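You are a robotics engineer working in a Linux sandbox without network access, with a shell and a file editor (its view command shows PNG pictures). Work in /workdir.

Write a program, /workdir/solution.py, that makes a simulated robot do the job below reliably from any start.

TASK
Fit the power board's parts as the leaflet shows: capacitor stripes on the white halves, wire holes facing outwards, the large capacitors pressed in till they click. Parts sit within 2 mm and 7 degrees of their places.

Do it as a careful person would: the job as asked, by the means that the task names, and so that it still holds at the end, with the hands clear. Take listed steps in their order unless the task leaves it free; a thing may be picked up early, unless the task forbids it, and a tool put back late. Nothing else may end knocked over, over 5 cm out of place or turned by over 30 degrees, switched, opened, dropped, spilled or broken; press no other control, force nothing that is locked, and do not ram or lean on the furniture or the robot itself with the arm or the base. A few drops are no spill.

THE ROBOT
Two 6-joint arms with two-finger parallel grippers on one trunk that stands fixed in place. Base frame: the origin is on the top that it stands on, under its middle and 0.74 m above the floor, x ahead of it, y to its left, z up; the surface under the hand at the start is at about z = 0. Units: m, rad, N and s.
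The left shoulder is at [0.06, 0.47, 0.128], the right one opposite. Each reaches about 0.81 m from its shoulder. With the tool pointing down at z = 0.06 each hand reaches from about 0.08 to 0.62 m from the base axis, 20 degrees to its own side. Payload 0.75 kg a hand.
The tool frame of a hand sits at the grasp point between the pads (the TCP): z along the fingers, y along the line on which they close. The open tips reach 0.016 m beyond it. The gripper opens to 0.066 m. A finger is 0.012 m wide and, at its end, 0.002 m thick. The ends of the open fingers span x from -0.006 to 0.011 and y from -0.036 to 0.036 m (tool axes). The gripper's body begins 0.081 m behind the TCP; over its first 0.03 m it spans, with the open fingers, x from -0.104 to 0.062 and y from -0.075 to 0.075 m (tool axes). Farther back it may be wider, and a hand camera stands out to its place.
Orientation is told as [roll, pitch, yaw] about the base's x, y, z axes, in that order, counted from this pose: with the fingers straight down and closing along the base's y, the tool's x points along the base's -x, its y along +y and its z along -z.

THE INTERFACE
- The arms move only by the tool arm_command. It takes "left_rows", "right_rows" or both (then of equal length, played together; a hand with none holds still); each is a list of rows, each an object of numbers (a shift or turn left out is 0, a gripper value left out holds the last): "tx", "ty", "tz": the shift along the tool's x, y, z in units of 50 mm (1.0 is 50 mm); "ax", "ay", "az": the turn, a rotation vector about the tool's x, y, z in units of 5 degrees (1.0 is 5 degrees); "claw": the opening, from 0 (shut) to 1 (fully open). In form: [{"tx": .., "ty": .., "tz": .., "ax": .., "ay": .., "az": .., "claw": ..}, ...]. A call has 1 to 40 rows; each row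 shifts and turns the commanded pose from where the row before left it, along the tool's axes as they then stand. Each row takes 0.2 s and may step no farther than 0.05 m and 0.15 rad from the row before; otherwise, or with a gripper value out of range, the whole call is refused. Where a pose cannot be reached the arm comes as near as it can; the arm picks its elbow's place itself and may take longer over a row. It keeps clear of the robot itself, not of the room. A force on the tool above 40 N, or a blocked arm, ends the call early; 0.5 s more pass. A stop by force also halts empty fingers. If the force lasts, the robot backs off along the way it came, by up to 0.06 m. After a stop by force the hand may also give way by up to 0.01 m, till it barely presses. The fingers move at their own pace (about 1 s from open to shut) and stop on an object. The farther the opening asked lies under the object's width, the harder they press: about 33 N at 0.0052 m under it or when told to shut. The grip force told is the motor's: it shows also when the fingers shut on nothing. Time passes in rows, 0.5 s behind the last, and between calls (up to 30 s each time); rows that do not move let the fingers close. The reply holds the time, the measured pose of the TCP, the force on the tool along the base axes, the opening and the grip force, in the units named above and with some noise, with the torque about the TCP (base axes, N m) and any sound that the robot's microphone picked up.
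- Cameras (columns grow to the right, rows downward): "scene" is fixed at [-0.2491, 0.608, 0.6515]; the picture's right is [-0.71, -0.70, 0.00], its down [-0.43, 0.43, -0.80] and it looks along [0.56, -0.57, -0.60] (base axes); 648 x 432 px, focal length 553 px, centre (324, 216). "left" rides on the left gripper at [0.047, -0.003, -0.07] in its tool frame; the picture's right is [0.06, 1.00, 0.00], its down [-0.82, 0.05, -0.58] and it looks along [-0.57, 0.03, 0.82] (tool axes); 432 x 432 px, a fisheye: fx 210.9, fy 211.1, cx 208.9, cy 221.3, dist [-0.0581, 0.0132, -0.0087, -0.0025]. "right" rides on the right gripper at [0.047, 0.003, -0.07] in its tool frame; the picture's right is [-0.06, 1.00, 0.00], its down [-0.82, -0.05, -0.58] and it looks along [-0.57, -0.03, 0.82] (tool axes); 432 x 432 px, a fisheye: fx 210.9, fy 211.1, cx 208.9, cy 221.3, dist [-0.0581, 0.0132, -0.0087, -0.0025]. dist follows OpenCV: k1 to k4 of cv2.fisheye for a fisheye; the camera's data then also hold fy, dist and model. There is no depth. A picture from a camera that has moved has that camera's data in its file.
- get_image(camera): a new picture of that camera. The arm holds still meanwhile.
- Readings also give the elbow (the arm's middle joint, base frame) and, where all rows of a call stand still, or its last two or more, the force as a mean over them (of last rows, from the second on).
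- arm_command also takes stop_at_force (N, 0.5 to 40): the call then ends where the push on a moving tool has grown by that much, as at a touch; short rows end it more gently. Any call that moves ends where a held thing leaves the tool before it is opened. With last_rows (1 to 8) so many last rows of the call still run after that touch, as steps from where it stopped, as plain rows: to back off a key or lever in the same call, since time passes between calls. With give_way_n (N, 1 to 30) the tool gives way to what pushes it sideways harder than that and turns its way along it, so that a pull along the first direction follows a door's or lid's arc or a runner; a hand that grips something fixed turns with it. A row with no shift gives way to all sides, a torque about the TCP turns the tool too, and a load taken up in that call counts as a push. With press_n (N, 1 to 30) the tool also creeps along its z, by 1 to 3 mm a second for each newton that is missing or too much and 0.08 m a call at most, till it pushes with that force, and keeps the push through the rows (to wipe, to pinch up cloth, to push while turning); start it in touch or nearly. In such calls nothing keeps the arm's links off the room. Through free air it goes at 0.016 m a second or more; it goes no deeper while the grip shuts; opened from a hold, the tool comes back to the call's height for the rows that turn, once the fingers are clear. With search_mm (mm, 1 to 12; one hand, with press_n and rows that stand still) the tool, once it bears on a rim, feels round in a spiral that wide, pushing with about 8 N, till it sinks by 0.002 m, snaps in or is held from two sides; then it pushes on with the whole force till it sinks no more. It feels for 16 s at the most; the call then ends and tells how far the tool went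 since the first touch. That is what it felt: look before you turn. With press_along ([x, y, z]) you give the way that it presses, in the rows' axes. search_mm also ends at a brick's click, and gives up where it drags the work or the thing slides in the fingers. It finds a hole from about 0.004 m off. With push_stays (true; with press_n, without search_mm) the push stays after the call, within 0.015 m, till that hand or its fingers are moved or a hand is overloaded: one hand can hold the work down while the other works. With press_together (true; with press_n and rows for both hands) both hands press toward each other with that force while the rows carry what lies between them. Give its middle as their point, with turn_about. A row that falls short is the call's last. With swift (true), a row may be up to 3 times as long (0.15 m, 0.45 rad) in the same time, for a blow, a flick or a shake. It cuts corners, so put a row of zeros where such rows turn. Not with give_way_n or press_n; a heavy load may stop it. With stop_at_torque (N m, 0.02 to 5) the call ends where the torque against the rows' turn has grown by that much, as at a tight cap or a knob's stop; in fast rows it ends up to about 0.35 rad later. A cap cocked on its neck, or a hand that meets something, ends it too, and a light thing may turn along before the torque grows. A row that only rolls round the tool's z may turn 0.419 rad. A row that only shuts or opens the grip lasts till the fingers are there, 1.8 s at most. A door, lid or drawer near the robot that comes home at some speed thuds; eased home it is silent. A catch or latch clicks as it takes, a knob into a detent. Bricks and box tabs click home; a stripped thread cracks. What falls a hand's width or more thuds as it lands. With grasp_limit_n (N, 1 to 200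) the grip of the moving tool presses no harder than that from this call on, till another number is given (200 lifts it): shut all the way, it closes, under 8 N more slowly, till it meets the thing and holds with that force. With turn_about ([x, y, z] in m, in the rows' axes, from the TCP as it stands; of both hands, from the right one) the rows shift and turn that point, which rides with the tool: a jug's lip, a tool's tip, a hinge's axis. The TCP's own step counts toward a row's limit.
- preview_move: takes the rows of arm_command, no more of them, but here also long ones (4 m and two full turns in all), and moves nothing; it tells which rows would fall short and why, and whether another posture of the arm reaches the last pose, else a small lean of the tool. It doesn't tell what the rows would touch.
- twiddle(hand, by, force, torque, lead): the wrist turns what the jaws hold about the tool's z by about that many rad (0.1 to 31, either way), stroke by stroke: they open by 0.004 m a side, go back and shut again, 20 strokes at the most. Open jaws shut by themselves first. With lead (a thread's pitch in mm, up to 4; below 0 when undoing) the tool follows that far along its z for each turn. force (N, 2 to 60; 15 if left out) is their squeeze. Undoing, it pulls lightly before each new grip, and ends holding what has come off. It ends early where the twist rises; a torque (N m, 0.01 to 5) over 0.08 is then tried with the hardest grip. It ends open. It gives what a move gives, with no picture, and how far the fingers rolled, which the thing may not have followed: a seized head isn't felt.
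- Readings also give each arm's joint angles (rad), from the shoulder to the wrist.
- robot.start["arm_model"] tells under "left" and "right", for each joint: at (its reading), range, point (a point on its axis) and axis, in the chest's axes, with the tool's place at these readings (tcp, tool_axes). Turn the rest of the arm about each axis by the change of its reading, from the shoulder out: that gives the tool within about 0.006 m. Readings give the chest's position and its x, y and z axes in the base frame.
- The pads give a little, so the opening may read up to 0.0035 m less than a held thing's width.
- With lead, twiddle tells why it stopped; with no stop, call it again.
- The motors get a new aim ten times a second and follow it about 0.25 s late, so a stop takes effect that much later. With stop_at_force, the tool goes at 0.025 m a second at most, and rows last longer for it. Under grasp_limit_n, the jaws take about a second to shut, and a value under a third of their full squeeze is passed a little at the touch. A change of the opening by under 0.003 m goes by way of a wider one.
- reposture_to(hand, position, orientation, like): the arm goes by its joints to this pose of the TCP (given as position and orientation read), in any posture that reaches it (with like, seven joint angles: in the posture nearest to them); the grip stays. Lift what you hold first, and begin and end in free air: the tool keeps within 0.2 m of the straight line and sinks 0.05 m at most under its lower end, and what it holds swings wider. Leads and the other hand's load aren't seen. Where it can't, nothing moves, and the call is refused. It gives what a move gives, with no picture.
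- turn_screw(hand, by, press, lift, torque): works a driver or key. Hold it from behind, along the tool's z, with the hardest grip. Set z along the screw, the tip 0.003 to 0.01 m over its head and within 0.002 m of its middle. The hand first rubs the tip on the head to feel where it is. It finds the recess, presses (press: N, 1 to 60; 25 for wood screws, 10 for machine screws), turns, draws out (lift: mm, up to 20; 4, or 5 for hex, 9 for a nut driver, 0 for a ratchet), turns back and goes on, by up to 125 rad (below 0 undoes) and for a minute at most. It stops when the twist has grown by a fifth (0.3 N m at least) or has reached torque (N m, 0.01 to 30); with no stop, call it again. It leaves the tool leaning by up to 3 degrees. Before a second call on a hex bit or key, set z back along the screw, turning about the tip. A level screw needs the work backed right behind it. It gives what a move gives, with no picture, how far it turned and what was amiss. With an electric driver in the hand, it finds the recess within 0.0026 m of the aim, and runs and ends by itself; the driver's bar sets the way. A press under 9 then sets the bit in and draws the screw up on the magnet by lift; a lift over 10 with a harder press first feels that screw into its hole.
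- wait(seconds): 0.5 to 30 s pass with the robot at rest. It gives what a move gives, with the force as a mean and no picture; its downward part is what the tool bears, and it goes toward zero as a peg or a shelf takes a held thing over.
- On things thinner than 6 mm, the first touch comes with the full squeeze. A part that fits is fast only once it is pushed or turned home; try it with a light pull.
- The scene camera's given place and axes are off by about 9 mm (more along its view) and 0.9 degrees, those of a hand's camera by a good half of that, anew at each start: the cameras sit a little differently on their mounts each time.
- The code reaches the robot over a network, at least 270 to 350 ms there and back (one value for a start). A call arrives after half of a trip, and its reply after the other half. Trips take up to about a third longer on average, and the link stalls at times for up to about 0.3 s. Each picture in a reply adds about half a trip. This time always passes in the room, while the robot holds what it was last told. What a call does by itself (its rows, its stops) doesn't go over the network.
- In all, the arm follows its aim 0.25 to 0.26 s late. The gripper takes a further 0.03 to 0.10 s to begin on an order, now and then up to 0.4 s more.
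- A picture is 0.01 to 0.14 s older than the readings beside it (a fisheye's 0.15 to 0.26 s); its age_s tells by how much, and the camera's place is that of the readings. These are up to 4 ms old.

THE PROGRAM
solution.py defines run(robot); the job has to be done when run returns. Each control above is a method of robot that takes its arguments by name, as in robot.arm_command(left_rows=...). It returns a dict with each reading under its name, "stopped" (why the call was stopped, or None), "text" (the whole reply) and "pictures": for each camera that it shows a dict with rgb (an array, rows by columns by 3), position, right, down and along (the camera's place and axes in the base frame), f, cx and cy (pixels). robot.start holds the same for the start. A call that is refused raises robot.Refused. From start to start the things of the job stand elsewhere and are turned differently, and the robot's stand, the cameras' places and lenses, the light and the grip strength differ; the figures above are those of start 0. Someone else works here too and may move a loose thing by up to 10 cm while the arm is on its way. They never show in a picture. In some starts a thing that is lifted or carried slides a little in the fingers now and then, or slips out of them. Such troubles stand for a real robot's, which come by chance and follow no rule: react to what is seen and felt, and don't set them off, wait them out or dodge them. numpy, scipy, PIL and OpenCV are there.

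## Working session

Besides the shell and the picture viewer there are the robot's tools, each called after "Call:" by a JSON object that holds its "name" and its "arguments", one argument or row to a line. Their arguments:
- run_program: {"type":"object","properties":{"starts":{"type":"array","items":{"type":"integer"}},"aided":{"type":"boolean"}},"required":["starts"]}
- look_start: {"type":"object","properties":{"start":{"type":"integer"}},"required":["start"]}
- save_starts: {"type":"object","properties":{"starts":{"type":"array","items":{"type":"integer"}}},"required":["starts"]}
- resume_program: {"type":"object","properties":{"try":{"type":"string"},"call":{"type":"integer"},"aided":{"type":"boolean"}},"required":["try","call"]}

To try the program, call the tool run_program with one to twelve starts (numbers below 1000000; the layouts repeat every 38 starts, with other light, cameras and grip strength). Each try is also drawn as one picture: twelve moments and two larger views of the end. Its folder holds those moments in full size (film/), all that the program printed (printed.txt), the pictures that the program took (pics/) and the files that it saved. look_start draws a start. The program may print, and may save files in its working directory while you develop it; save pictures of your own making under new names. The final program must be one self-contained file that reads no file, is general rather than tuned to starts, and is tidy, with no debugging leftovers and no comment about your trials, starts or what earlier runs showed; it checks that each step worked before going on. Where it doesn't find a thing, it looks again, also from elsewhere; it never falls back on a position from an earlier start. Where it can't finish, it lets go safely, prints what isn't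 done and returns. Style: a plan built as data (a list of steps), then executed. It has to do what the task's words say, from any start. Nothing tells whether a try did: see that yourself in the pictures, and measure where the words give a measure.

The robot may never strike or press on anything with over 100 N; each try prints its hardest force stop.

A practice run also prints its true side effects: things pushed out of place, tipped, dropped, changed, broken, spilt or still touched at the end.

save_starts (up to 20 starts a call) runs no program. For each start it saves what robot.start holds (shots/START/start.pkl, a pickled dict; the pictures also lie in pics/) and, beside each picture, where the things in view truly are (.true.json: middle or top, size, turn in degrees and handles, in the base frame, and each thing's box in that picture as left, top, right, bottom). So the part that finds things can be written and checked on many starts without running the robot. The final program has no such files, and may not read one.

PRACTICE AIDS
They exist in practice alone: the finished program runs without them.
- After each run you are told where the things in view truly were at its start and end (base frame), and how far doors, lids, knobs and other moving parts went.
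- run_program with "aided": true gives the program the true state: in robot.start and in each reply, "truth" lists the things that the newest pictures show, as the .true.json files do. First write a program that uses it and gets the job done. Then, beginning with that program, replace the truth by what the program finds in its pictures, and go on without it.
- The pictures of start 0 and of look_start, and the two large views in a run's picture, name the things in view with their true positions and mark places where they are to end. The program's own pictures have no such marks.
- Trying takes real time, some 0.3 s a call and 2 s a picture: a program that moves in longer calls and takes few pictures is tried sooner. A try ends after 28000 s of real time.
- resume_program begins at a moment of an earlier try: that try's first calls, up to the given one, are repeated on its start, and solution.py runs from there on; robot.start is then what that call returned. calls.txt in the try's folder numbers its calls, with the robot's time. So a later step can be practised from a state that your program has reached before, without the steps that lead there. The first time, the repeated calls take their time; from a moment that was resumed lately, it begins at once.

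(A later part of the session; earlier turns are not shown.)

```bash
cd /workdir; cat src/60_cell.py src/65_grasps.py; cat dev/lib.py
```

```text
# ---------------------------------------------------------------- the two arms in the room

def leaning(tilt, azimuth):
    """The turn that tips the upright by tilt towards an azimuth."""
    return rz(azimuth) @ ry(tilt) @ rz(-azimuth)


SIGHT = ry(-10 * DEG) @ UP
LOOKS = [(tilt, leaning(tilt * DEG, azimuth * DEG) @ pointing(yaw * DEG))
         for tilt in (0, 15, 30, 45) for azimuth in range(0, 360 if tilt else 1, 45) for yaw in range(0, 360, 45)]
UNSEEN = (prism(rectangle((430, 800), (-800, 300), 0), rectangle((625, 800), (-800, 300), 270))
          + box((-100, 900), (-500, 600), (0, 55)))


class Cell:
    """Both arms, and what is known of the things around them."""

    def __init__(self, robot):
        self.robot, self.arms = robot, []
        self.arms += [Arm(side, robot, self.arms) for side in SIDE]
        self.fixtures, self.screens = UNSEEN + BEYOND, Solids()
        self.parts = []

    def other(self, arm):
        return self.arms[1 - self.arms.index(arm)]

    def held(self, *arms):
        """The part that one of these arms holds, or None."""
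        return next((part for part in self.parts if part.holder in arms), None)

    def solids(self, holder=None, without=None):
        """The parts that an arm holds, or else those that no arm holds."""
        return together(part.solids() for part in self.parts if part.holder is holder and part is not without)

    def scenery(self, without=None):
        return TABLE + POST + self.fixtures + self.solids(None, without)

    def carried(self, arm, opening=0.0):
        return hand(max(opening, arm.opening)) + self.solids(arm)

    def body(self, arm):
        return together(arm.bodies(arm.at, self.carried(arm))) + arm.base

    def look(self, arm):
        """A picture from an arm's camera, with the robot and the fixtures known to block its sight."""
        view, other = arm.look(), self.other(arm)
        view.block((fingers(arm.opening) + PALM[[0, 2, 3]]).at(arm.here()) + arm.bodies(arm.at, Solids())[1])
        view.block(together(other.bodies(other.at, hand(other.opening))) + arm.base + other.base + POST + self.screens)
        return view

    def go(self, arm, goal, opening=None, rest=0):
        """Takes an arm to a posture if there is a clear way, and tells whether there was."""
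        obstacles = self.scenery() + self.body(self.other(arm))
        cramped = opening and min(clearance(arm, arm.at, self.carried(arm, opening), obstacles), arm.leeway(arm.at, opening)) < 0.003
        early = None if cramped else opening
        way = find_way(arm, goal, arm.opening if early is None else early, self.carried(arm, early or 0.0), obstacles)
        if way:
            arm.follow(way, early, rest)
            if arm.aim_guessed:
                arm.take_aim(arm.aim)
            if cramped:
                arm.grip(opening)
        return bool(way)

    def travel(self, arm, goal, opening=None, rest=0):
        """Takes an arm to a posture by a clear way. The other one makes room, unless it holds a part."""
        if goal is None:
            raise Trouble(f"the {arm.side} arm does not reach far enough")
        other = self.other(arm)
        stays = self.held(other) or self.is_parked(other)
        room = clearance(arm, goal, self.carried(arm, opening or 0.0), self.body(other))
        if (stays or room > 0.05) and self.go(arm, goal, opening, rest):
            return
        self.park(arm if stays else other)
        if not self.go(arm, goal, opening, rest):
            raise Trouble(f"no clear way for the {arm.side} arm")

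    @staticmethod
    def parking(arm):
        return arm.joints(pose(pointing(), (0.27, 0.37 * SIDE[arm.side], 0.2)))

    def is_parked(self, arm):
        return effort(arm.at, self.parking(arm)) < 0.2

    def park(self, arm):
        for mover in (arm, self.other(arm), arm):
            if not self.is_parked(arm) and not self.is_parked(mover):
                self.go(mover, self.parking(mover))
        if not self.is_parked(arm):
            raise Trouble(f"no clear way back for the {arm.side} arm")

    def viewpoints(self, arm, target, distance, shun=()):
        """Free postures that show a point to an arm's camera from above, but unlike the shunned views."""
        options, before = [], [unit(target - view.pose[:3, 3]) for view in shun]
        for tilt, R in LOOKS:
            sight = R @ SIGHT
            q = arm.reach(pose(R, target - sight * distance - R @ arm.mount[:3, 3]), FULL_OPENING)
            if q is not None:
                alike = sum(max(0.0, 45 - np.arccos(min(sight @ d, 1.0)) / DEG) for d in before)
                options.append((effort(arm.at, q) + 3 * np.arccos(-sight[2]) ** 2 + 0.02 * tilt + 0.15 * alike, q))
        scenery, carried = self.scenery(), self.carried(arm, FULL_OPENING)
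        for _, q in sorted(options, key=lambda option: option[0]):
            if clearance(arm, q, carried, scenery) > 0.012:
                yield q

    def look_at(self, arm, target, distance, shun=()):
        """A picture of a point from about that far, taken with the fingers wide open, or None."""
        for farther in (1, 1.3):
            for q in self.viewpoints(arm, np.array(target), distance * farther, shun):
                self.travel(arm, q, FULL_OPENING, rest=2)
                return self.look(arm)
        return None

    def nearest_arm(self, point):
        return min(self.arms, key=lambda arm: np.linalg.norm(arm.shoulder - point))


# ---------------------------------------------------------------- ways to hold a part

STAND_OFF = shift(z=-0.04)
LIFTED = shift(z=0.046)
PAD_POINTS = np.array([(x, 0, z) for x in (1, 5, 9) for z in (15, 11, 7, 3, -1, -5)]) * MM


@dataclass(eq=False)
class Grasp:
    """The tool's pose in a part's frame, the part's width between the pads, and how poor a hold that is."""
    pose: np.ndarray
    width: float
    cost: float = 0.0
    plain: bool = False
    made: bool = False

    @cached_property
    def shut(self):
        return hand(self.width).at(self.pose)

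    @cached_property
    def ajar(self):
        return hand(self.width + 0.009).at(self.pose)


def make_grasp(kind, spin, aside, lean, flip, height, back):
    """Fingers that close along a spin of the part's x, lean about that line, and stop short of a point in it."""
    across, side, _ = rz(spin * DEG).T
    width, depth = kind.size[:2] if kind.round else abs(np.array([across, side])) @ kind.size
    along = -np.cos(lean * DEG) * UP - np.sin(lean * DEG) * side
    R = np.stack([np.cross(flip * across, along), flip * across, along], 1)
    G = pose(R, UP * height + side * aside - along * back - R @ PAD)
    pad = moved(G, PAD_POINTS)
    touching = (abs(pad @ side) < (0.005 if kind.round else depth / 2)) & (pad[:, 2] > 0) & (pad[:, 2] < kind.shoulder)
    cost = 1 - touching.mean() + back / (0.005 if kind.round else 0.02) + max(height - 0.012, 0) / 0.05
    return Grasp(G, width, cost, plain=spin % 90 == 0 and lean % 45 == 0)


@lru_cache(maxsize=1)
def grasps_of(kind):
    """Ways to hold a kind of part. Each is a list of grasps that reach less and less far over it."""
    margin = min(0.005, kind.shoulder - 0.0112)
    heights = np.linspace(margin, kind.shoulder - margin, max(3, 2 + int(kind.shoulder / 0.015)))
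    return [[make_grasp(kind, *grip, lean, flip, height, back * MM) for back in (0, 1.2, 2.4, 3.6)]
            for grip in kind.grips() for lean in range(-180, 180, 15) for flip in (1, -1) for height in heights]


def tilt_of(tool):
    return np.arccos(np.clip(-tool[2, 2], -1, 1))


def crowding(room, enough):
    """The cost of having less than enough room."""
    return 2 * max(0.0, 1 - room / enough) ** 2


def strain(q):
    """The cost of a posture that is near the end of a joint's range."""
    return 0.5 * (np.maximum(0, 1 - np.minimum(q - EASY_LOW, EASY_HIGH - q) / 0.25) ** 2).sum()


@dataclass
class Hold:
    """An arm's grasp in a chain from hand to hand, with the cost so far."""
    cost: float
    arm: Arm
    grasp: Grasp
    before: "Hold" = None
    opening: float = 0.0

    def chain(self):
        return (self.before.chain() if self.before else []) + [self]


class Route:
    """Finds the holds, from hand to hand, that bring a part from where it is to its place."""

    def __init__(self, cell, part, goals=()):
        self.cell, self.part = cell, part
        self.passing, self.least_room = 3.0 + 1.5 * part.passes, 0.001 + 0.0015 * min(part.troubles, 2)
        self.fixed = TABLE + POST + cell.fixtures + together(other.solids() for other in cell.parts if other.fitted)
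        self.others = together(other.solids() for other in cell.parts if other.loose and other is not part)
        self.spin = np.eye(4)
        if part.kind.round:
            closing = part.pose[1, :3] if part.holder else np.cross(part.pose[2, :3], UP)
            self.spin = pose(rz(np.arctan2(closing[1], closing[0])))
        self.goals = [goal @ self.spin for goal in goals]
        self.rest = shift(z=-part.foot * (abs(part.foot) < 0.004)) @ part.pose @ self.spin

    def picking(self, arm, grasp):
        """The hold that picks the part up in this way, or None."""
        tool = self.rest @ grasp.pose
        if tilt_of(tool) > 55 * DEG or fingers(grasp.width + 0.007).at(tool).bounds[0][:, 2].min() < 0.0012:
            return None
        postures = [arm.reach(M, grasp.width + 0.009) for M in (tool, tool @ STAND_OFF, LIFTED @ tool)]
        if any(q is None for q in postures):
            return None
        cost = grasp.cost + 0.8 * (tilt_of(tool) / (45 * DEG)) ** 2 + strain(postures[0])
        cost += 2 * sum(distance < 0.03 and angle < 25 * DEG for distance, angle in (apart(M, tool) for M in self.cell.tried))
        options = []
        for margin, penalty in ((0.006, 0), (0.003, 0.5)):
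            opening = grasp.width + 2 * margin
            front = arm.bodies(postures[0], hand(opening))[0]
            firm, loose = front.gap(self.fixed[1:] + arm.base), front.gap(self.others)
            firm = min(firm, *(arm.leeway(q, opening) - 0.001 for q in postures))
            if firm > 0.0008 and loose > -0.003:
                options.append(Hold(cost + penalty + crowding(firm, 0.003) + crowding(loose, 0.003), arm, grasp, None, opening))
            if min(firm, loose) > 0.003:
                break
        return min(options, key=lambda hold: hold.cost, default=None)

    def placing(self, arm, grasp):
        """The cost of fitting the part with this grasp, and the part's pose for it. A grasp once made may be worse."""
        options = [(np.inf, None)]
        for goal in self.goals:
            tool = shift(z=0.003 * grasp.made) @ goal @ grasp.pose
            q = arm.reach(tool) if tilt_of(tool) < (48 + 7 * grasp.made) * DEG else None
            if q is not None and all(arm.reach(M) is not None for M in (LIFTED @ tool, tool @ STAND_OFF)):
                room = clearance(arm, q, hand(grasp.width + 0.005), self.fixed + self.others)
                if room > 0.0005:
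                    cost = 3.5 * (tilt_of(tool) / (45 * DEG)) ** 2 + crowding(room, 0.004) + strain(q)
                    options.append((cost, goal @ inverse(self.spin)))
        return min(options, key=lambda option: option[0])

    def starts(self):
        """The holds to begin with, the best first."""
        if self.part.holder:
            arm = self.part.holder
            return [Hold(0.0, arm, Grasp(inverse(self.part.pose @ self.spin), arm.opening + MM, made=True))]
        holds = [next(filter(None, (self.picking(arm, grasp) for grasp in grasps)), None)
                 for arm in self.cell.arms for grasps in grasps_of(self.part.kind)]
        return sorted(filter(None, holds), key=lambda hold: hold.cost)

    def passed(self, holds, arm, grasp):
        """The hold that takes the part over from the best of these holds, or None."""
        best = None
        for hold in holds:
            cost = hold.cost + self.passing + grasp.cost
            if best and cost >= best.cost:
                break
            parallel = hold.grasp.pose[:3, 2] @ grasp.pose[:3, 2]
            if hold.arm is not arm and parallel < 0.3:
                room = hold.grasp.shut.gap(grasp.ajar)
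                room = room if room < self.least_room else min(room, hold.grasp.ajar.gap(grasp.shut))
                cost += crowding(room, 0.006) + parallel ** 2
                if room > self.least_room and (not best or cost < best.cost):
                    best = Hold(cost, arm, grasp, hold, grasp.width + 0.009)
        return best

    def find(self):
        """The cheapest chain of up to three holds, or an empty one."""
        holds, grasps = self.starts(), [grasps[0] for grasps in grasps_of(self.part.kind)]
        cost, best = min(((hold.cost + self.placing(hold.arm, hold.grasp)[0], hold) for hold in holds),
                         key=lambda option: option[0], default=(np.inf, None))
        ends = None
        for passes in (1, 2):
            if not holds or cost < holds[0].cost + self.passing + 0.5:
                break
            ends = ends or sorted(((self.placing(arm, grasp)[0] + grasp.cost, arm, grasp)
                                   for arm in self.cell.arms for grasp in grasps), key=lambda end: end[0])
            for rest, arm, grasp in ends:
                last = self.passed([hold for hold in holds if hold.cost + self.passing + rest < cost], arm, grasp)
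                if last and last.cost - grasp.cost + rest < cost:
                    cost, best = last.cost - grasp.cost + rest, last
            if passes == 1 and cost > holds[0].cost + 2 * self.passing + 1:
                holds = [self.passed(holds[:60], arm, grasp) for arm in self.cell.arms for grasp in grasps if grasp.plain]
                holds = sorted(filter(None, holds), key=lambda hold: hold.cost)
            else:
                break
        return best.chain() if np.isfinite(cost) else []
import glob as _g, os as _o
_o.environ.setdefault('OPENBLAS_NUM_THREADS','1')
for _f in sorted(_g.glob('/workdir/src/*.py')): exec(compile(open(_f).read(),_f,'exec'))
import sys,glob,json,pickle
sys.path.insert(0,'/workdir/tmp')
from mont import mont
from tr import truth
np.set_printoptions(precision=3,suppress=True,linewidth=200)
def save(name,im,k=1):
    if k!=1: im=cv2.resize(im,None,fx=k,fy=k,interpolation=cv2.INTER_CUBIC)
    cv2.imwrite('/workdir/tmp/'+name+'.png',np.ascontiguousarray(im[...,::-1] if im.ndim==3 else im))
def load_old(run):
    L=pickle.load(open(f'/workdir/runs/{run}/log.pkl','rb')); out=[]; last=L['start']
    K={h:Kinematics(h,L['start']) for h in SIDE}
    for e in L['log']:
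        if e['kind']=='pic':
            v=View(e['rep']['pictures'][e['cam']]); v.read=last; v.tag=e.get('tag'); v.truth=e['rep'].get('truth'); out.append(v); v.name=e['cam']
            if e['cam'] in K:
                v.arm=K[e['cam']]; v.joints=v.arm.nominal_joints(v.told@inverse(v.arm.told_mount)); v.opening=last[e['cam']+'_grip_width']
        else: last=e['rep']
    return L,K,out
def load(run):
    L=pickle.load(open(f'/workdir/runs/{run}/log.pkl','rb')); out=[]; last=L['start']
    K={h:Kinematics(h,L['start']) for h in SIDE}
    files=sorted((f for f in glob.glob(f'/workdir/runs/{run}/pics/*.png') if not f.split('/')[-1].startswith('000_')),key=lambda f:int(f.split('/')[-1].split('_')[0]))
    for h in K:
        if 'errors' in L['extra']: K[h].set_errors(L['extra']['errors'][h])
    for i,e in enumerate(L['log']):
        if e['kind']=='pic':
            p=e['rep']['pictures'][e['cam']]
            if p['rgb'] is None:
                f=files[len(out)]; assert e['cam'] in f; p={**p,'rgb':cv2.imread(f)[...,::-1]}
            v=View(p,K[e['cam']].grey if e['cam'] in K else None); v.read=last; v.tag=e.get('tag'); v.truth=e['rep'].get('truth'); out.append(v); v.name=e['cam']; v.call=i+1; v.hands=e.get('hands')
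            if e['cam'] in K:
                v.arm=K[e['cam']]; v.joints=v.arm.nominal_joints(v.told@inverse(v.arm.told_mount)); v.opening=last[e['cam']+'_grip_width']; v.pose=v.arm.camera(v.joints)
        else: last=e['rep']
    return L,K,out
def gam(im,g=0.6): return np.clip((im/255.)**g*255,0,255).astype(np.uint8)
def crop(v,c,half=0.035,n=300,camera=None):
    M=v.pose if camera is None else camera
    c=np.array(c,float); z=unit(c-M[:3,3]); x=unit(M[:3,0]-z*(z@M[:3,0])); y=np.cross(z,x)
    a,b=np.meshgrid(*[np.linspace(-half,half,n)]*2)
    uv=v.pixels(c+a[...,None]*x+b[...,None]*y,M).astype(np.float32)
    return cv2.remap(v.rgb,uv[...,0],uv[...,1],cv2.INTER_CUBIC)
def sheet(ims,cols,k=1): mont([np.ascontiguousarray(i[...,::-1]) for i in ims],k,cols)
def blockers_of(v):
    return fingers(round(v.opening,3)).at(v.arm.tool(v.joints)) if v.arm is not None else Solids()
def overlay(fits,n,i=0,k=3,plain=False):
    g=fits.glimpses[n]
    im=cv2.resize(gam(g.rgb),None,fx=k,fy=k,interpolation=cv2.INTER_CUBIC)
    if plain: return im
    import copy; f=copy.copy(fits); f.keep([i])
    _,R,eyes=f.stance(n); P,D,Ln,sorts,seen=f.kind.model.outline(eyes)
    X=(P-eyes[:,None])@R.transpose(0,2,1); uv,free=g.project(X)
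    for p,s,t in zip(uv[0],(seen&free)[0],sorts[0]):
        if s: cv2.circle(im,tuple(int(x) for x in ((p+0.5)*k-0.5)*16),int(6*k),[(0,255,0),(255,0,0),(255,255,0),(0,255,255)][t],-1,cv2.LINE_AA,4)
    return im
def close_sets(runs=(7,11,21,22,23,25,4,36)):
    for run in runs:
        L,K,V=load(f'016_start{run}'); T={}
        for v in V:
            for t in v.truth or []: T[(t['name'],tuple(t['centre']))]=t
        for t in L['start']['truth']: T[(t['name'],tuple(t['centre']))]=t
        for tag in dict.fromkeys(v.tag for v in V if isinstance(v.tag,tuple)):
            yield run,T[tag],[v for v in V if v.tag==tag],[v for v in V if v.tag in('survey','cal')]
def explain(f,i=0):
    import copy; f=copy.copy(f); f.keep([i]); s='prior %.0f'%-(f.firmness*f.strayed**2).sum()
    for n,g in enumerate(f.glimpses):
        h,_,uv,nr,lk,l,sort=g.edge_points(*f.stance(n)); _,d,w=g.pair(uv,nr,lk); fo=w*np.exp(-d**2)
        h,uv,c,a=g.surface_points(*f.stance(n)); x,y=np.rint(uv).astype(int).T
        s+=' |'+''.join(' %s %.0f/%.0f'%('FCMP'[j],(fo*l)[sort==j].sum(),l[sort==j].sum()) for j in range(4))+' col %.0f/%.0f'%((a*g.matches[c,y,x]).sum(),(a*TELLING[c]).sum())
    print('%.0f'%f.score[0],s,(f.strayed[0,9:]/MM).round(1))
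def blockers_of(v):
    if v.arm is None: return Solids()
    B=(fingers(round(v.opening,3))+PALM[[0,2,3]]).at(v.arm.tool(v.joints))
    for h,(M,o,q) in (v.hands or {}).items():
        if h!=v.name: B=B+together(v.others[h].bodies(q,hand(round(o,3))))
    return B+POST+together(k.base for k in v.others.values())+v.arm.bodies(v.joints,Solids())[1]
_load=load
def load(run):
    L,K,V=_load(run)
    for v in V: v.others=K; v.blockers=blockers_of(v)
    return L,K,V
def kept(run):
    L,K,V=load(run); by={v.call:v for v in V}; out=[]
    for what,call,p in L['extra'].get('kept',[]):
        if not isinstance(p,dict) or 'glimpses' not in p: continue
        def make(p=p):
            G=[]
            for c,P,B,centre,radius,slide,frame,swayed,*more in p['glimpses']:
                v=by[c]; v.pose=P; v.blockers=Solids(*(b.astype(float) for b in B)); v.clear=None; G.append(Glimpse(v,centre,radius,slide,frame,swayed,Solids(),*more)); G[-1].view=v
            f=Fits(KINDS[p['kind']],G,p['R'],p['centre'],[1]*6); f.strayed,f.firmness,f.score,f.share=p['strayed'],p['firmness'],p['score'],p['share']; return f
        out.append((what,by[p['glimpses'][0][0]].read['clock'],p['kind'],make))
    return L,K,V,out
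def fit(im,n=260): return cv2.resize(im,(n,n),interpolation=cv2.INTER_AREA)
```

```bash
cd /workdir/dev; cat m8.py; timeout 280 python m8.py 2>&1 | tail -50
```

```text
from lib import *
def measure(views,planes,blockers):
    patterns,sights=[],[]
    for v,plane,B in zip(views,planes,blockers):
        rgb,seen=v.flat(plane,(80,80),1.0,B); patterns.append(tints(140*rgb,np.full(3,140.0))); sights.append(seen)
    pink=cv2.dilate(np.maximum(*(likeness(t,"pink",1.5) for t in patterns)),np.ones((7,7)))>0.5
    seen=sights[0]*sights[1]
    a,b=(np.stack([detail(t[...,0],seen),3*detail(t[...,1],seen)])*pink for t in patterns)
    return agreement(a,b)
out=[]
for d in sorted(glob.glob('/workdir/runs/02[4-9]_start*'))[int(sys.argv[1])::2]:
    run=d.split('/')[-1]; lines=[l for l in open(d+'/trace.txt') if ' free ' in l]
    if not lines: continue
    L,K,V=load(run); ev=[p for w,c,p in L['extra'].get('kept',[]) if w=='free']
    for p,l in zip(ev,lines):
        views=[v for v in V if v.call<=p['call']][-2:]; tools=[v.arm.tool(v.joints) for v in views]
        B=[KINDS[p['kind']].solids.at(T@p['pose']) for T in tools]; plane=shift(*(p['tool']@p['pose'])[:2,3],BLOCK_TOP)
        w=measure(views,[plane]*2,B); r=[]
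        for k in (0.5,1):
            r.append(measure(views,[blend(np.eye(4),T@inverse(p['tool']),k)@plane for T in tools],B))
        print('%.2f half %.2f ride %.2f diff %.2f'%(w,r[0],r[1],w-r[1]),run[:3],run[9:],p['kind'][:6],'dz %.0f'%((tools[1]-tools[0])[2,3]/MM),' '.join(l.split()[:9]),flush=True)
Traceback (most recent call last):
  File "/workdir/dev/m8.py", line 11, in <module>
    for d in sorted(glob.glob('/workdir/runs/02[4-9]_start*'))[int(sys.argv[1])::2]:
                                                                   ~~~~~~~~^^^
IndexError: list index out of range
```

```bash
cd /workdir; cat src/40_board.py src/41_pattern.py src/46_kinds.py src/50_survey.py
```

```text
# ---------------------------------------------------------------- the board

BOARD_TOP = 0.022

# Each part's pins, in mm from its middle, in its own axes.
PINS = {
    "film capacitor": [(-11.1, 0), (11.1, 0)],
    "buzzer": [(-3.8, 0), (3.8, 0)],
    "screw terminal": [(-7.62, 0), (0, 0), (7.62, 0)],
    "choke": [(-5, 0), (5, 0)],
    "small capacitor": [(-3.75, 0), (3.75, 0)],
    "power relay": [(-3.78, 11), (3.78, 11), (0, -11)],
    "transformer": [(-12.5, -10), (-12.5, 10), (12.5, -5), (12.5, 5)],
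    "heat sink": [(-13.4, 0), (-5.45, -4), (0, -4), (5.45, -4), (13.4, 0)],
    "large capacitor": [(-5, 0), (5, 0)],
}

# The leaflet, in its order: part, place on the board (mm) and turn (degrees). A capacitor's
# stripe is on its +x, a terminal's wire holes on its -y, a relay's bar on its +y.
LEAFLET = [
    ("film capacitor", -72, -14, 0),
    ("buzzer", 82, 0, 0),
    ("screw terminal", -80, -52, 0),
    ("screw terminal", -38, -52, 0),
    ("choke", -26, -4, 0),
    ("small capacitor", 12, 0, 90),
    ("small capacitor", 48, 0, -90),
    ("power relay", 2, -42, 0),
    ("power relay", 38, -42, 0),
    ("power relay", 74, -42, 0),
    ("transformer", -70, 32, 0),
    ("heat sink", 72, 42, 0),
    ("large capacitor", -16, 40, 0),
    ("large capacitor", 26, 40, 0),
]


def pin_points(name):
    return np.array([(x, y, 0) for x, y in PINS[name]]) * MM


def place_pose(x, y, degrees):
    return pose(rz(degrees * DEG), (x * MM, y * MM, 0))


HOLES = np.vstack([moved(place_pose(*place), pin_points(name)) for name, *place in LEAFLET])


def board_guesses(view):
    """Poses of green patches on the table that have about the board's size, the likeliest first."""
    step = 0.003
    xs, ys = np.arange(-0.05, 0.7, step), np.arange(-0.5, 0.5, step)
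    grid = np.stack(np.broadcast_arrays(xs, ys[:, None], BOARD_TOP), -1)
    red, green, blue = np.moveaxis(sample(view.rgb.astype(np.float32), view.pixels(grid)), -1, 0)
    mask = ((green > 1.2 * red + 5) & (green > 1.1 * blue + 5)).astype(np.uint8)
    mask = cv2.morphologyEx(cv2.morphologyEx(mask, cv2.MORPH_CLOSE, np.ones((3, 3))), cv2.MORPH_OPEN, np.ones((3, 3)))
    guesses = []
    for outline in cv2.findContours(mask, cv2.RETR_EXTERNAL, cv2.CHAIN_APPROX_SIMPLE)[0]:
        (x, y), (length, width), angle = cv2.minAreaRect(outline)
        if length < width:
            length, width, angle = width, length, angle + 90
        misfit = np.hypot(length * step - 0.2, width * step - 0.13)
        if misfit < 0.07:
            middle = (xs[0] + x * step, ys[0] + y * step, BOARD_TOP)
            guesses += [(misfit, pose(rz((angle % 180 - half) * DEG), middle)) for half in (180, 0)]
    return [M for _, M in sorted(guesses, key=lambda guess: guess[0])]


def hole_candidates(view, camera, scale, reach):
    """Points of the board's plane that look like the holes' golden rings, for a camera's pose in the board's frame."""
    xs, ys = (np.arange(-r, r, 1 / scale) for r in reach)
    plane = np.stack([*np.meshgrid(xs, ys), np.zeros((len(ys), len(xs)))], -1) * MM
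    flat = sample(view.rgb.astype(np.float32), view.pixels(plane, camera))
    flat /= view.grey.astype(np.float32)
    g = np.arange(-5 * scale, 5 * scale + 1) / scale
    r = np.hypot(*np.meshgrid(g, g))
    core, ring, around = (np.exp(-((r - radius) / 0.75) ** 2) for radius in (0, 1.7, 3.4))
    core, ring, around = (kernel / kernel.sum() for kernel in (core, ring, around))
    gold = cv2.filter2D(flat @ np.float32([2, 1, -3]), -1, ring - around)
    score = gold + cv2.filter2D(flat[..., 0], -1, ring - core)
    peak = (score == cv2.dilate(score, np.ones((4 * scale + 1,) * 2))) & (gold > 0.08)
    i, j = np.nonzero(peak[1:-1, 1:-1])
    best = np.argsort(-score[i + 1, j + 1])[:80]
    i, j = i[best] + 1, j[best] + 1

    def between(before, after):
        return (before - after) / np.minimum(before - 2 * score[i, j] + after, -1e-9) / 2 / scale

    x = xs[j] + between(score[i, j - 1], score[i, j + 1])
    y = ys[i] + between(score[i - 1, j], score[i + 1, j])
    return np.c_[x, y, 0 * x] * MM


def fit_camera(view, camera, points, uv):
    """The camera's pose that shows these points at these pixels, and the fit's information."""
    for _ in range(6):
        now = view.pixels(points, camera)
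        J = np.stack([(view.pixels(points, camera @ from_twist(d)) - now).ravel() / 1e-6
                      for d in np.eye(6) * 1e-6], 1)
        miss = np.linalg.norm(uv - now, axis=1)
        weight = np.repeat(1 / (1 + (miss / max(0.25, 2 * np.median(miss))) ** 2), 2)
        information = J.T @ (J * weight[:, None]) + np.eye(6)
        camera = camera @ from_twist(np.linalg.solve(information, J.T @ (weight * (uv - now).ravel())))
    return camera, information / 0.15 ** 2


def match_holes(view, camera, found, guess, tolerances):
    """Pairs holes with candidates ever more tightly. Gives the camera, information and count."""
    uv, information, count = view.pixels(found, camera), None, 0
    for tolerance in tolerances:
        distance, index = cKDTree(found).query(guess)
        paired = distance < tolerance * MM
        count = paired.sum()
        if count < 7:
            return camera, None, 0
        camera, information = fit_camera(view, camera, HOLES[paired], uv[index[paired]])
        d = view.rays(uv, camera)
        found, guess = camera[:3, 3] - d * (camera[2, 3] / d[:, 2:]), HOLES
    return camera, information, count


def register_board(view, camera, doubt):
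    """The camera's pose in the board's frame, from a guess that is off by up to doubt (m)."""
    if doubt > 0.002:
        found = hole_candidates(view, camera, 2, np.array([100, 65]) + doubt / MM)
        if len(found) < 7:
            return camera, None, 0
        tree, options = cKDTree(found), []
        wide = doubt > 0.015
        for angle in np.arange(-12, 13, 2) * DEG if wide else (-2 * DEG, 0, 2 * DEG):
            for size in (0.88, 0.92, 0.96, 1, 1.04, 1.08, 1.13) if wide else (0.96, 1, 1.04):
                pattern = size * HOLES @ rz(angle).T
                moves = (found[:, None] - pattern).reshape(-1, 3)
                moves = moves[np.linalg.norm(moves, axis=1) < doubt]
                if len(moves):
                    votes = cKDTree(moves).query_ball_point(moves, 0.0025, return_length=True)
                    guess = pattern + moves[votes.argmax()]
                    options.append((np.exp(-(tree.query(guess)[0] / 0.0025) ** 2).sum(), guess))
        options.sort(key=lambda option: -option[0])
        tried = [match_holes(view, camera, found, guess, (3.5, 3, 2.5, 2, 1.2, 0.8))
                 for _, guess in options[:6]]
        camera, information, count = max(tried, key=lambda t: t[2], default=(camera, None, 0))
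        if not count:
            return camera, None, 0
    found = hole_candidates(view, camera, 3, (95, 60))
    return match_holes(view, camera, found, HOLES, (2, 1, 0.7))


class Calibration:
    """Finds the board's pose and both arms' errors from the hand cameras' views of the board."""

    UNSTEADY = np.diag(np.repeat([0.001, 0.0002], 3) ** 2)

    def __init__(self, arms, board):
        self.arms, self.board, self.sightings = arms, board, []

    def add(self, view, doubt, least=17):
        camera, information, count = register_board(view, inverse(self.board) @ view.pose, doubt)
        if count < least:
            return False
        root = np.linalg.cholesky(np.linalg.inv(np.linalg.inv(information) + self.UNSTEADY)).T
        self.sightings.append((view, inverse(camera), root))
        self.solve()
        return True

    def solve(self):
        def misses(x):
            self._set(x)
            back = inverse(self.board)
            seen = [root @ to_twist(from_board @ back @ view.arm.camera(view.joints))
                    for view, from_board, root in self.sightings]
            return np.concatenate(seen + [arm.errors / arm.SPREAD for arm in self.arms])

        yaw = rotvec(self.board[:3, :3])[2]
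        x = np.concatenate([[*self.board[:2, 3], yaw]] + [arm.errors for arm in self.arms])
        self._set(least_squares(misses, x, loss="soft_l1", f_scale=2.5, x_scale=0.01, max_nfev=12, ftol=1e-4).x)

    def views(self):
        """The pictures of the board, each with the camera's pose that its holes tell."""
        for view, from_board, _ in self.sightings:
            view.pose = self.board @ inverse(from_board)
        return [view for view, _, _ in self.sightings]

    def _set(self, x):
        self.board = pose(rz(x[2]), (x[0], x[1], BOARD_TOP))
        for arm, errors in zip(self.arms, np.split(x[3:], len(self.arms))):
            arm.set_errors(errors.copy())



class BoardPattern:
    """The board's green pattern from above, by which it is found again when parts hide its holes."""

    REACH = np.array([94, 74])
    SCALES = (0.4, 1.0, 2.0)

    def __init__(self, views, board):
        self.patterns = {}
        for scale in self.SCALES:
            greens, weights = np.swapaxes([self.green(view, board, self.REACH, scale) for view in views], 0, 1)
            weights *= np.float32([view.worth(board[None, :3, 3])[0] + 5 for view in views])[:, None, None]
            seen = np.float32(weights.sum(0) > 0)
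            self.patterns[scale] = detail((greens * weights).sum(0) / (weights.sum(0) + 1e-6), seen)

    @staticmethod
    def green(view, board, reach, scale, blockers=Solids()):
        rgb, seen = view.flat(board, reach, scale, blockers)
        return (rgb[..., 1] - rgb[..., 0]) / (rgb[..., 1] + rgb[..., 0] + 0.15), seen

    def refine(self, view, board, blockers):
        """The board's pose near a guess, and how well the picture agrees with it."""
        x = np.zeros(3)
        for scale in (1.0, 1.0, 2.0, 2.0):
            green, seen = self.green(view, board @ pose(rz(x[2]), (x[0], x[1], 0)), self.REACH, scale, blockers)
            now, known = detail(green, seen), self.patterns[scale] * seen
            gx, gy = (g * seen * scale / MM for g in slopes(self.patterns[scale]))
            xs, ys = ((np.arange(n) - n // 2) / scale * MM for n in now.shape[::-1])
            J = np.stack([gx, gy, gy * xs - gx * ys[:, None]], -1).reshape(-1, 3)
            miss = (known - now * np.sqrt((known * known).sum() / ((now * now).sum() + 1e-9))).ravel()
            weighted = J.T / (1 + (miss / 0.05) ** 2) / 0.4 ** 2
            doubt = np.array([0.001, 0.001, 0.01])
            x += np.linalg.solve(weighted @ J + np.diag(doubt ** -2), weighted @ miss - x / doubt ** 2)
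        return board @ pose(rz(x[2]), (x[0], x[1], 0)), agreement(now, known)

    def search(self, view, board, blockers):
        """Like refine, for a board that may have been moved a long way."""
        for scale, doubt, angles in ((0.4, 130, np.arange(-45, 46, 3)), (1.0, 5, np.arange(-3, 4))):
            options = []
            for turned in (board @ pose(rz(angle * DEG)) for angle in angles):
                now = detail(*self.green(view, turned, self.REACH + doubt, scale, blockers))
                _, score, _, place = cv2.minMaxLoc(cv2.matchTemplate(now, self.patterns[scale], cv2.TM_CCORR))
                options.append((score, turned @ shift(*(np.array(place) / scale - doubt) * MM)))
            board = max(options, key=lambda option: option[0])[1]
        return self.refine(view, board, blockers)

UNPOLARISED = ("film capacitor", "buzzer", "choke")


class Kind:
    """One sort of part. Its frame lies in the middle of its underside, with the pins along -z."""

    def __init__(self, name):
        self.name, self.pins = name, pin_points(name)
        self.model = MODELS[name].pins(PINS[name])
        self.round = not self.model.boxes
        self.turns = (0, 180) if name in UNPOLARISED else (0,)
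        corners = np.array([[(-r, r), (-r, r), z] for r, *z in self.model.drums] + self.model.boxes)
        low, high = corners[..., 0].min(0), corners[..., 1].max(0)
        self.size, self.middle = (high - low) * MM, (high + low) / 2 * MM
        self.radius = np.linalg.norm(self.size) / 2
        self.shoulder = self.size[2] if self.round else self.model.boxes[0][2, 1] * MM
        spans = [(self.pins[:, i].min() / MM - 0.7, self.pins[:, i].max() / MM + 0.7) for i in (0, 1)]
        self.body = column(high[0], (0, high[2])) if self.round else box(*zip(low, high))
        self.solids = self.body + box(*spans, (-PIN_LENGTH, 0))

    def grips(self):
        """The spins of the lines along which fingers may close on it, each with how far aside from its middle."""
        if self.name == "heat sink":
            return [(0, 0.0), (90, -0.0135), (90, 0.0135)]
        return [(spin, 0.0) for spin in range(0, 180, 30 if self.round else 90)]

    def lowest(self, R):
        """How far the part reaches below its middle in each of these turns."""
        up = R[:, 2]
        reach = abs(up) @ self.size / 2
        if self.round:
            reach = np.hypot(up[:, 0], up[:, 1]) * self.size[0] / 2 + abs(up[:, 2]) * self.size[2] / 2
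        return np.maximum(reach, (up @ (self.middle + UP * PIN_DEPTH - self.pins).T).max(1))


KINDS = {name: Kind(name) for name in MODELS}


class Part:
    """A part with its pose: in the room, or in the tool frame of the arm that holds it."""

    def __init__(self, kind, pose):
        self.kind, self.pose, self.odds = kind, pose, {kind.name: 1.0}
        self.holder, self.fitted = None, False
        self.width, self.measured, self.passes, self.troubles = 0.0, False, 0, 0

    @property
    def loose(self):
        return not self.holder and not self.fitted

    @property
    def foot(self):
        """The height of its lowest point."""
        return self.centre[2] - self.kind.lowest(self.pose[None, :3, :3])[0]

    @property
    def certainty(self):
        return self.odds[self.kind.name]

    @property
    def centre(self):
        return moved(self.pose, self.kind.middle)

    def solids(self):
        return self.kind.solids.at(self.pose)


# ---------------------------------------------------------------- finding things on the table

BLOCK_TOP = 0.012
FAINT, SURE = 0.03, 0.22
HALF_TURNS = np.array([AXES, rz(np.pi), rx(np.pi), ry(np.pi)])
SPINS = np.array([flip @ spin for flip in HALF_TURNS[::2] for spin in ROUND])
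FLAT = np.array([spin @ R for R in (AXES, rx(np.pi), *(r(a * DEG) for r in (rx, ry) for a in (90, -90))) for spin in ROUND])
ASLANT = np.array([heading @ ry(tilt * DEG) @ spin
                   for spin in ROUND[:12:2] for tilt in (20, 45, 70, 90) for heading in ROUND[::2]])
HOLDER = (box((-120, 120), (-72, 72), (-22, 0.5)) + box((-120, -98), (-72, 72), (0, 6)) + box((98, 120), (-72, 72), (0, 6)))
STAND = prism(rectangle((0, 195), (-211, 211), 0), rectangle((128, 195), (-211, 211), 267))

# The colours by which the parts stand out from the table.
DARK = ["buzzer", "choke", "heat sink", "large capacitor"]
SIGNS = {
    ("yellow",): ["film capacitor"],
    ("sky",): ["screw terminal"],
    ("blue",): ["transformer"],
    ("purple",): ["small capacitor"],
    ("bright",): ["power relay"],
    ("black", "copper"): DARK,
}


def alike(name):
    """The kinds that have the same colour as this one."""
    return next(names for names in SIGNS.values() if name in names)


def speck(point):
    return box((0, 1), (0, 1), (7, 8)).at(shift(*point[:2]))


def disc(radius, step, axes=(0, 1)):
    """Shifts that fill a disc in the plane of two axes."""
    steps = np.arange(-round(radius / step), round(radius / step) + 1) * step
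    return np.array([(a, b) for a in steps for b in steps if np.hypot(a, b) < radius + step / 2]) @ AXES[list(axes)]


def fit_resting(kind, glimpses, centre, floors):
    """The likeliest pose of a part that lies, stands or leans near a point."""
    R = FLAT[np.r_[0, 24, 96:120]] if kind.round else FLAT
    upright = R[R[:, 2, 2] > 0.9]
    sunk = [floor for floor in floors if floor > 0]
    heights = [floor + kind.lowest(R) for floor in floors] + [np.full(len(upright), floor + kind.middle[2]) for floor in sunk]
    R, heights = np.vstack([R] * len(floors) + [upright] * len(sunk)), np.concatenate(heights)
    flat = Fits(kind, glimpses, R, centre * [1, 1, 0] + heights[:, None] * UP, [0.02, 0.02, 0.5, 0.01, 0.01, 0.0007])
    flat.bonus = -20.0 * (R[:, 2, 2] < -0.9)
    flat.scan(disc(0.012, 0.002), 30).draw(3, 2).scan(disc(0.0045, 0.0015), 20).draw(2, 1.5).rank(1.5, 6)
    if kind.round:
        flat.vary(ROUND).draw(3, 2).rank(1.5, 10)
    flat.shake(4, 0.08, 0.0015).draw(2, 1.5, 1.2, 1).rank(1, 8)
    if flat.share[0] < -0.03:
        return flat
    R = ASLANT[:36] if kind.round else ASLANT
    aslant = Fits(kind, glimpses, R, centre * [1, 1, 0] + (min(floors) + kind.lowest(R))[:, None] * UP, [0.5] * 3 + [0.01, 0.01, 0.004])
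    aslant.scan(disc(0.012, 0.002), 30).draw(5, 3, 2).scan(disc(0.0045, 0.0015), 20).draw(3, 2).rank(1.8, 3)
    aslant.vary(SPINS if kind.round else CUBE)
    aslant.bonus = -40.0 * (aslant.R[:, 2, 2] < -0.3)
    aslant.draw(3, 2).rank(1.5, 6).shake(5, 0.08, 0.002).draw(2.5, 1.5, 1.2, 1).rank(1, 8)
    return aslant if aslant.score[0] > 1.12 * abs(flat.score[0]) + 5 else flat


def fit_held(kind, glimpses, guess):
    """The likeliest pose of a part between the pads, in the tool's frame. It may have slid, or be the other way round."""
    swings = np.array([ry(angle * DEG) @ guess[:3, :3] for angle in (0, -12, 12, -25, 25, -45, 45, 90)])
    fits = Fits(kind, glimpses, swings, moved(guess, kind.middle) * [1, 0, 1], [0.1, 0.2, 0.1, 0.005, 0.0007, 0.006])
    fits.vary(HALF_TURNS[::2] if kind.round else HALF_TURNS).shake(2, 0, 0)
    fits.strayed[:, 6:9] = np.random.default_rng(0).normal(size=(len(fits.R), 3)) * 0.0015
    fits.scan(disc(0.008, 0.002, (0, 2)), 24).draw(6, 4, 3, 2).rank(1.8, 2)
    for ways in (SPINS[::2], ROUND) if kind.round else (HALF_TURNS, HALF_TURNS[:2]):
        fits.vary(ways).draw(4, 3, 2).rank(1.5, 3).shake(14, 0.07, (0.001, 0.001, 0.0035)).draw(5, 3, 2, 1.5).rank(1.2, 2)
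    return fits.shake(8, 0.04, (0.0005, 0.0005, 0.0015)).draw(3, 2, 1.5, 1.2, 1, 0.8).rank(1, 4)


class Mosaic:
    """The table from above, put together from pictures on a level plane."""

    STEP = 0.0025
    XS, YS = np.arange(-0.08, 0.7, STEP), np.arange(-0.68, 0.58, STEP)

    def __init__(self, views, height):
        self.points = np.stack(np.broadcast_arrays(self.XS[:, None], self.YS, height), -1)
        self.views = views
        colours, weights = np.zeros(self.points.shape), np.zeros(self.points.shape[:2])
        for view in views:
            near = np.linalg.norm(self.points - view.pose[:3, 3], axis=-1) < 0.42
            points = self.points[near]
            weight = view.worth(points)
            colours[near] += weight[:, None] * sample(view.rgb.astype(np.float32), view.pixels(points)) / view.grey
            weights[near] += weight
        self.seen = weights > 0.1
        colours = np.where(self.seen[..., None], colours / np.maximum(weights, 0.1)[..., None], 1)
        self.tint = tints(140 * colours, np.full(3, 140.0)).astype(np.float32)

    def blocks(self, colour):
        """The pose and half sizes (mm) of each big rectangle of a colour."""
        mask = cv2.morphologyEx((likeness(self.tint, colour) > 0.5).astype(np.uint8), cv2.MORPH_OPEN, np.ones((5, 5)))
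        mask = cv2.morphologyEx(mask, cv2.MORPH_CLOSE, np.ones((3, 3)))
        for outline in cv2.findContours(mask, cv2.RETR_EXTERNAL, cv2.CHAIN_APPROX_SIMPLE)[0]:
            if cv2.contourArea(outline) * self.STEP ** 2 > 0.006:
                (x, y), sizes, angle = cv2.minAreaRect(np.ascontiguousarray(outline[..., ::-1]))
                middle = (self.XS[0] + x * self.STEP, self.YS[0] + y * self.STEP, 0)
                yield pose(rz(angle * DEG), middle), np.array(sizes) * self.STEP / MM / 2 + 1

    def stands(self):
        """The poses of the leaflets' stands, found by the edges of their pale feet."""
        light = cv2.GaussianBlur(self.tint[..., 0], (0, 0), 1)
        pale = cv2.dilate(light * (abs(self.tint[..., 1]) < 0.12), np.ones((7, 7))) > 0.12
        dy, dx = (np.clip(g, -0.05, 0.05) * cv2.erode(self.seen.astype(np.float32), np.ones((5, 5))) * pale for g in slopes(light))
        yaws, scores = np.arange(-6, 6.1, 0.5) * DEG, []
        for yaw in yaws:
            front, sides = np.zeros((2, 181, 181), np.float32)
            corners = np.array([(0.12, -0.21, 0), (0, -0.21, 0), (0, 0.21, 0), (0.12, 0.21, 0)]) @ rz(yaw).T
            ends = np.rint(corners[:, 1::-1] / self.STEP + 90).astype(int).tolist()
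            for kernel, i, value in ((sides, 0, 1), (front, 1, 1), (sides, 2, -1)):
                cv2.line(kernel, ends[i], ends[i + 1], value)
            scores.append(sum(cv2.filter2D(g, -1, k, borderType=cv2.BORDER_CONSTANT) for g, k in ((dx, front), (dy, sides))))
        scores = np.array(scores) * ((self.XS > 0.42) & (self.XS < 0.62))[:, None]
        while scores.max() > 2:
            k, i, j = np.unravel_index(scores.argmax(), scores.shape)
            yield pose(rz(yaws[k]), (self.XS[i], self.YS[j], 0))
            scores[..., abs(self.YS - self.YS[j]) < 0.48] = 0

    def sign(self, colours):
        """How much each place looks like one of these colours. All that isn't pink amid pink counts as black."""
        signs = [likeness(self.tint, colour) for colour in colours]
        if "black" in colours:
            pink = cv2.GaussianBlur(likeness(self.tint, "pink"), (0, 0), 0.7)
            signs.append(cv2.morphologyEx(pink, cv2.MORPH_BLACKHAT, np.ones((15, 15))))
        return cv2.morphologyEx(np.max(signs, 0), cv2.MORPH_TOPHAT, np.ones((27, 27)))

    def oddness(self):
        """How much each place differs from its surroundings, whatever its colour."""
        total, weights, small = 0, 0.1, np.ones((3, 3))
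        for view in self.views:
            rgb, weight = sample(view.rgb, view.pixels(self.points)), np.sqrt(view.worth(self.points))
            tint = tints(rgb, view.grey)
            unlike = np.linalg.norm((tint - tints(cv2.medianBlur(rgb, 25), view.grey)) / (0.35, 0.15, 0.15), axis=-1)
            odd = cv2.morphologyEx(np.minimum(unlike, 1) * (1 - likeness(tint, "pink")), cv2.MORPH_OPEN, small)
            total, weights = total + weight * odd, weights + weight
        return cv2.morphologyEx(total / weights, cv2.MORPH_OPEN, small)

    def peaks(self, sign):
        """The points at which a sign is strong, and stronger than round about."""
        sign = cv2.GaussianBlur(sign, (0, 0), 2)
        return self.points[(sign == cv2.dilate(sign, np.ones((11, 11)))) & (sign > 0.4)]


def find_fixtures(views):
    """The parts' blocks, and the solid things on which no part of this job lies."""
    mosaic = Mosaic(views, BLOCK_TOP)
    blocks = together(box((-a, a), (-b, b), (0, 12)).at(M) for M, (a, b) in mosaic.blocks("pink"))
    foreign = together(STAND.at(M) for M in Mosaic(views, 0.003).stands())
    for M, (a, b) in mosaic.blocks("steel blue"):
        foreign += (box((-a, a), (-b, b), (0, 12)) + box((12 - a, a - 12), (12 - b, b - 12), (0, 42))).at(M)
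    return blocks, foreign


def best_views(views, point, count):
    """Good pictures of a point that look from different sides."""
    worth = np.array([view.worth(point[None])[0] for view in views])
    sights = unit(np.array([point - view.pose[:3, 3] for view in views]))
    chosen = []
    while len(chosen) < count and worth.max() > 0.5:
        chosen.append(views[worth.argmax()])
        worth = worth * np.minimum(np.arccos(np.minimum(sights @ sights[worth.argmax()], 1)) / 0.5, 1) ** 2
    return chosen


def likelihood(fits):
    """How sure the best guess is. A shadow has a dark part's colour, but lacks its edges."""
    return fits.share[0] * (min(fits.outlined[0] / 0.55, 1) if fits.kind.name in DARK else 1)


def identify(views, point, names, floors, blockers=Solids()):
    """The part near a point: the likeliest of these kinds, with the odds of each."""
    glimpses = [Glimpse(view, point, 0.046, MM, blockers=blockers, lenience=1 + (floors == [BOARD_TOP])) for view in views]
    options = [fit_resting(KINDS[name], glimpses, point, floors) for name in names]
    best = max(options, key=lambda fits: fits.score[0] * fits.outlined[0] ** 2)
    part = Part(best.kind, best.pose())
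    part.odds = {fits.kind.name: likelihood(fits) * (1 if fits is best else 0.7) for fits in options}
    return part


def find_parts(views, wanted, floors_at, solid):
    """All that may be one of the wanted parts (a count for each kind). If too few show by their colours, all odd spots are tried.

    floors_at tells the heights on which a part may lie at a point. No part reaches into what is solid.
    """
    def options_at(points, names):
        sights = ((best_views(views, point, 3), point) for point in points if names and floors_at(point))
        parts = (identify(chosen, point, names, floors_at(point)) for chosen, point in sights if chosen)
        return [part for part in parts if part.certainty > FAINT and floors_at(part.centre)
                and column(4, (-1, 1)).at(shift(*part.centre)).gap(solid) > 0]

    def distinct(options):
        kept = []
        for part in sorted(options, key=lambda part: -part.certainty * np.sqrt(part.kind.radius)):
            if part.solids().gap(together(other.solids() for other in kept)) > -0.004:
                kept.append(part)
        return kept

    low, high = Mosaic(views, 0.014), Mosaic(views, 0.027)
    found = distinct(part for colours, names in SIGNS.items() for part in options_at(
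        low.peaks(np.maximum(low.sign(colours), high.sign(colours))), [name for name in names if name in wanted]))
    clear = [part for part in found if part.certainty > SURE]
    missing = [name for name, count in wanted.items() if sum(part.kind.name == name for part in clear) < count]
    taken = together(part.solids() for part in clear)
    odd = [point for point in low.peaks(low.oddness()) if taken.gap(speck(point)) > 0.008] if missing else []
    found = distinct(found + options_at(odd, missing))
    least = {name: 0.55 * sorted([0.0] * 9 + [part.odds.get(name, 0) for part in found])[-max(count, 1)]
             for name, count in wanted.items()}
    return [part for part in found if any(odds > least[name] for name, odds in part.odds.items())]
```

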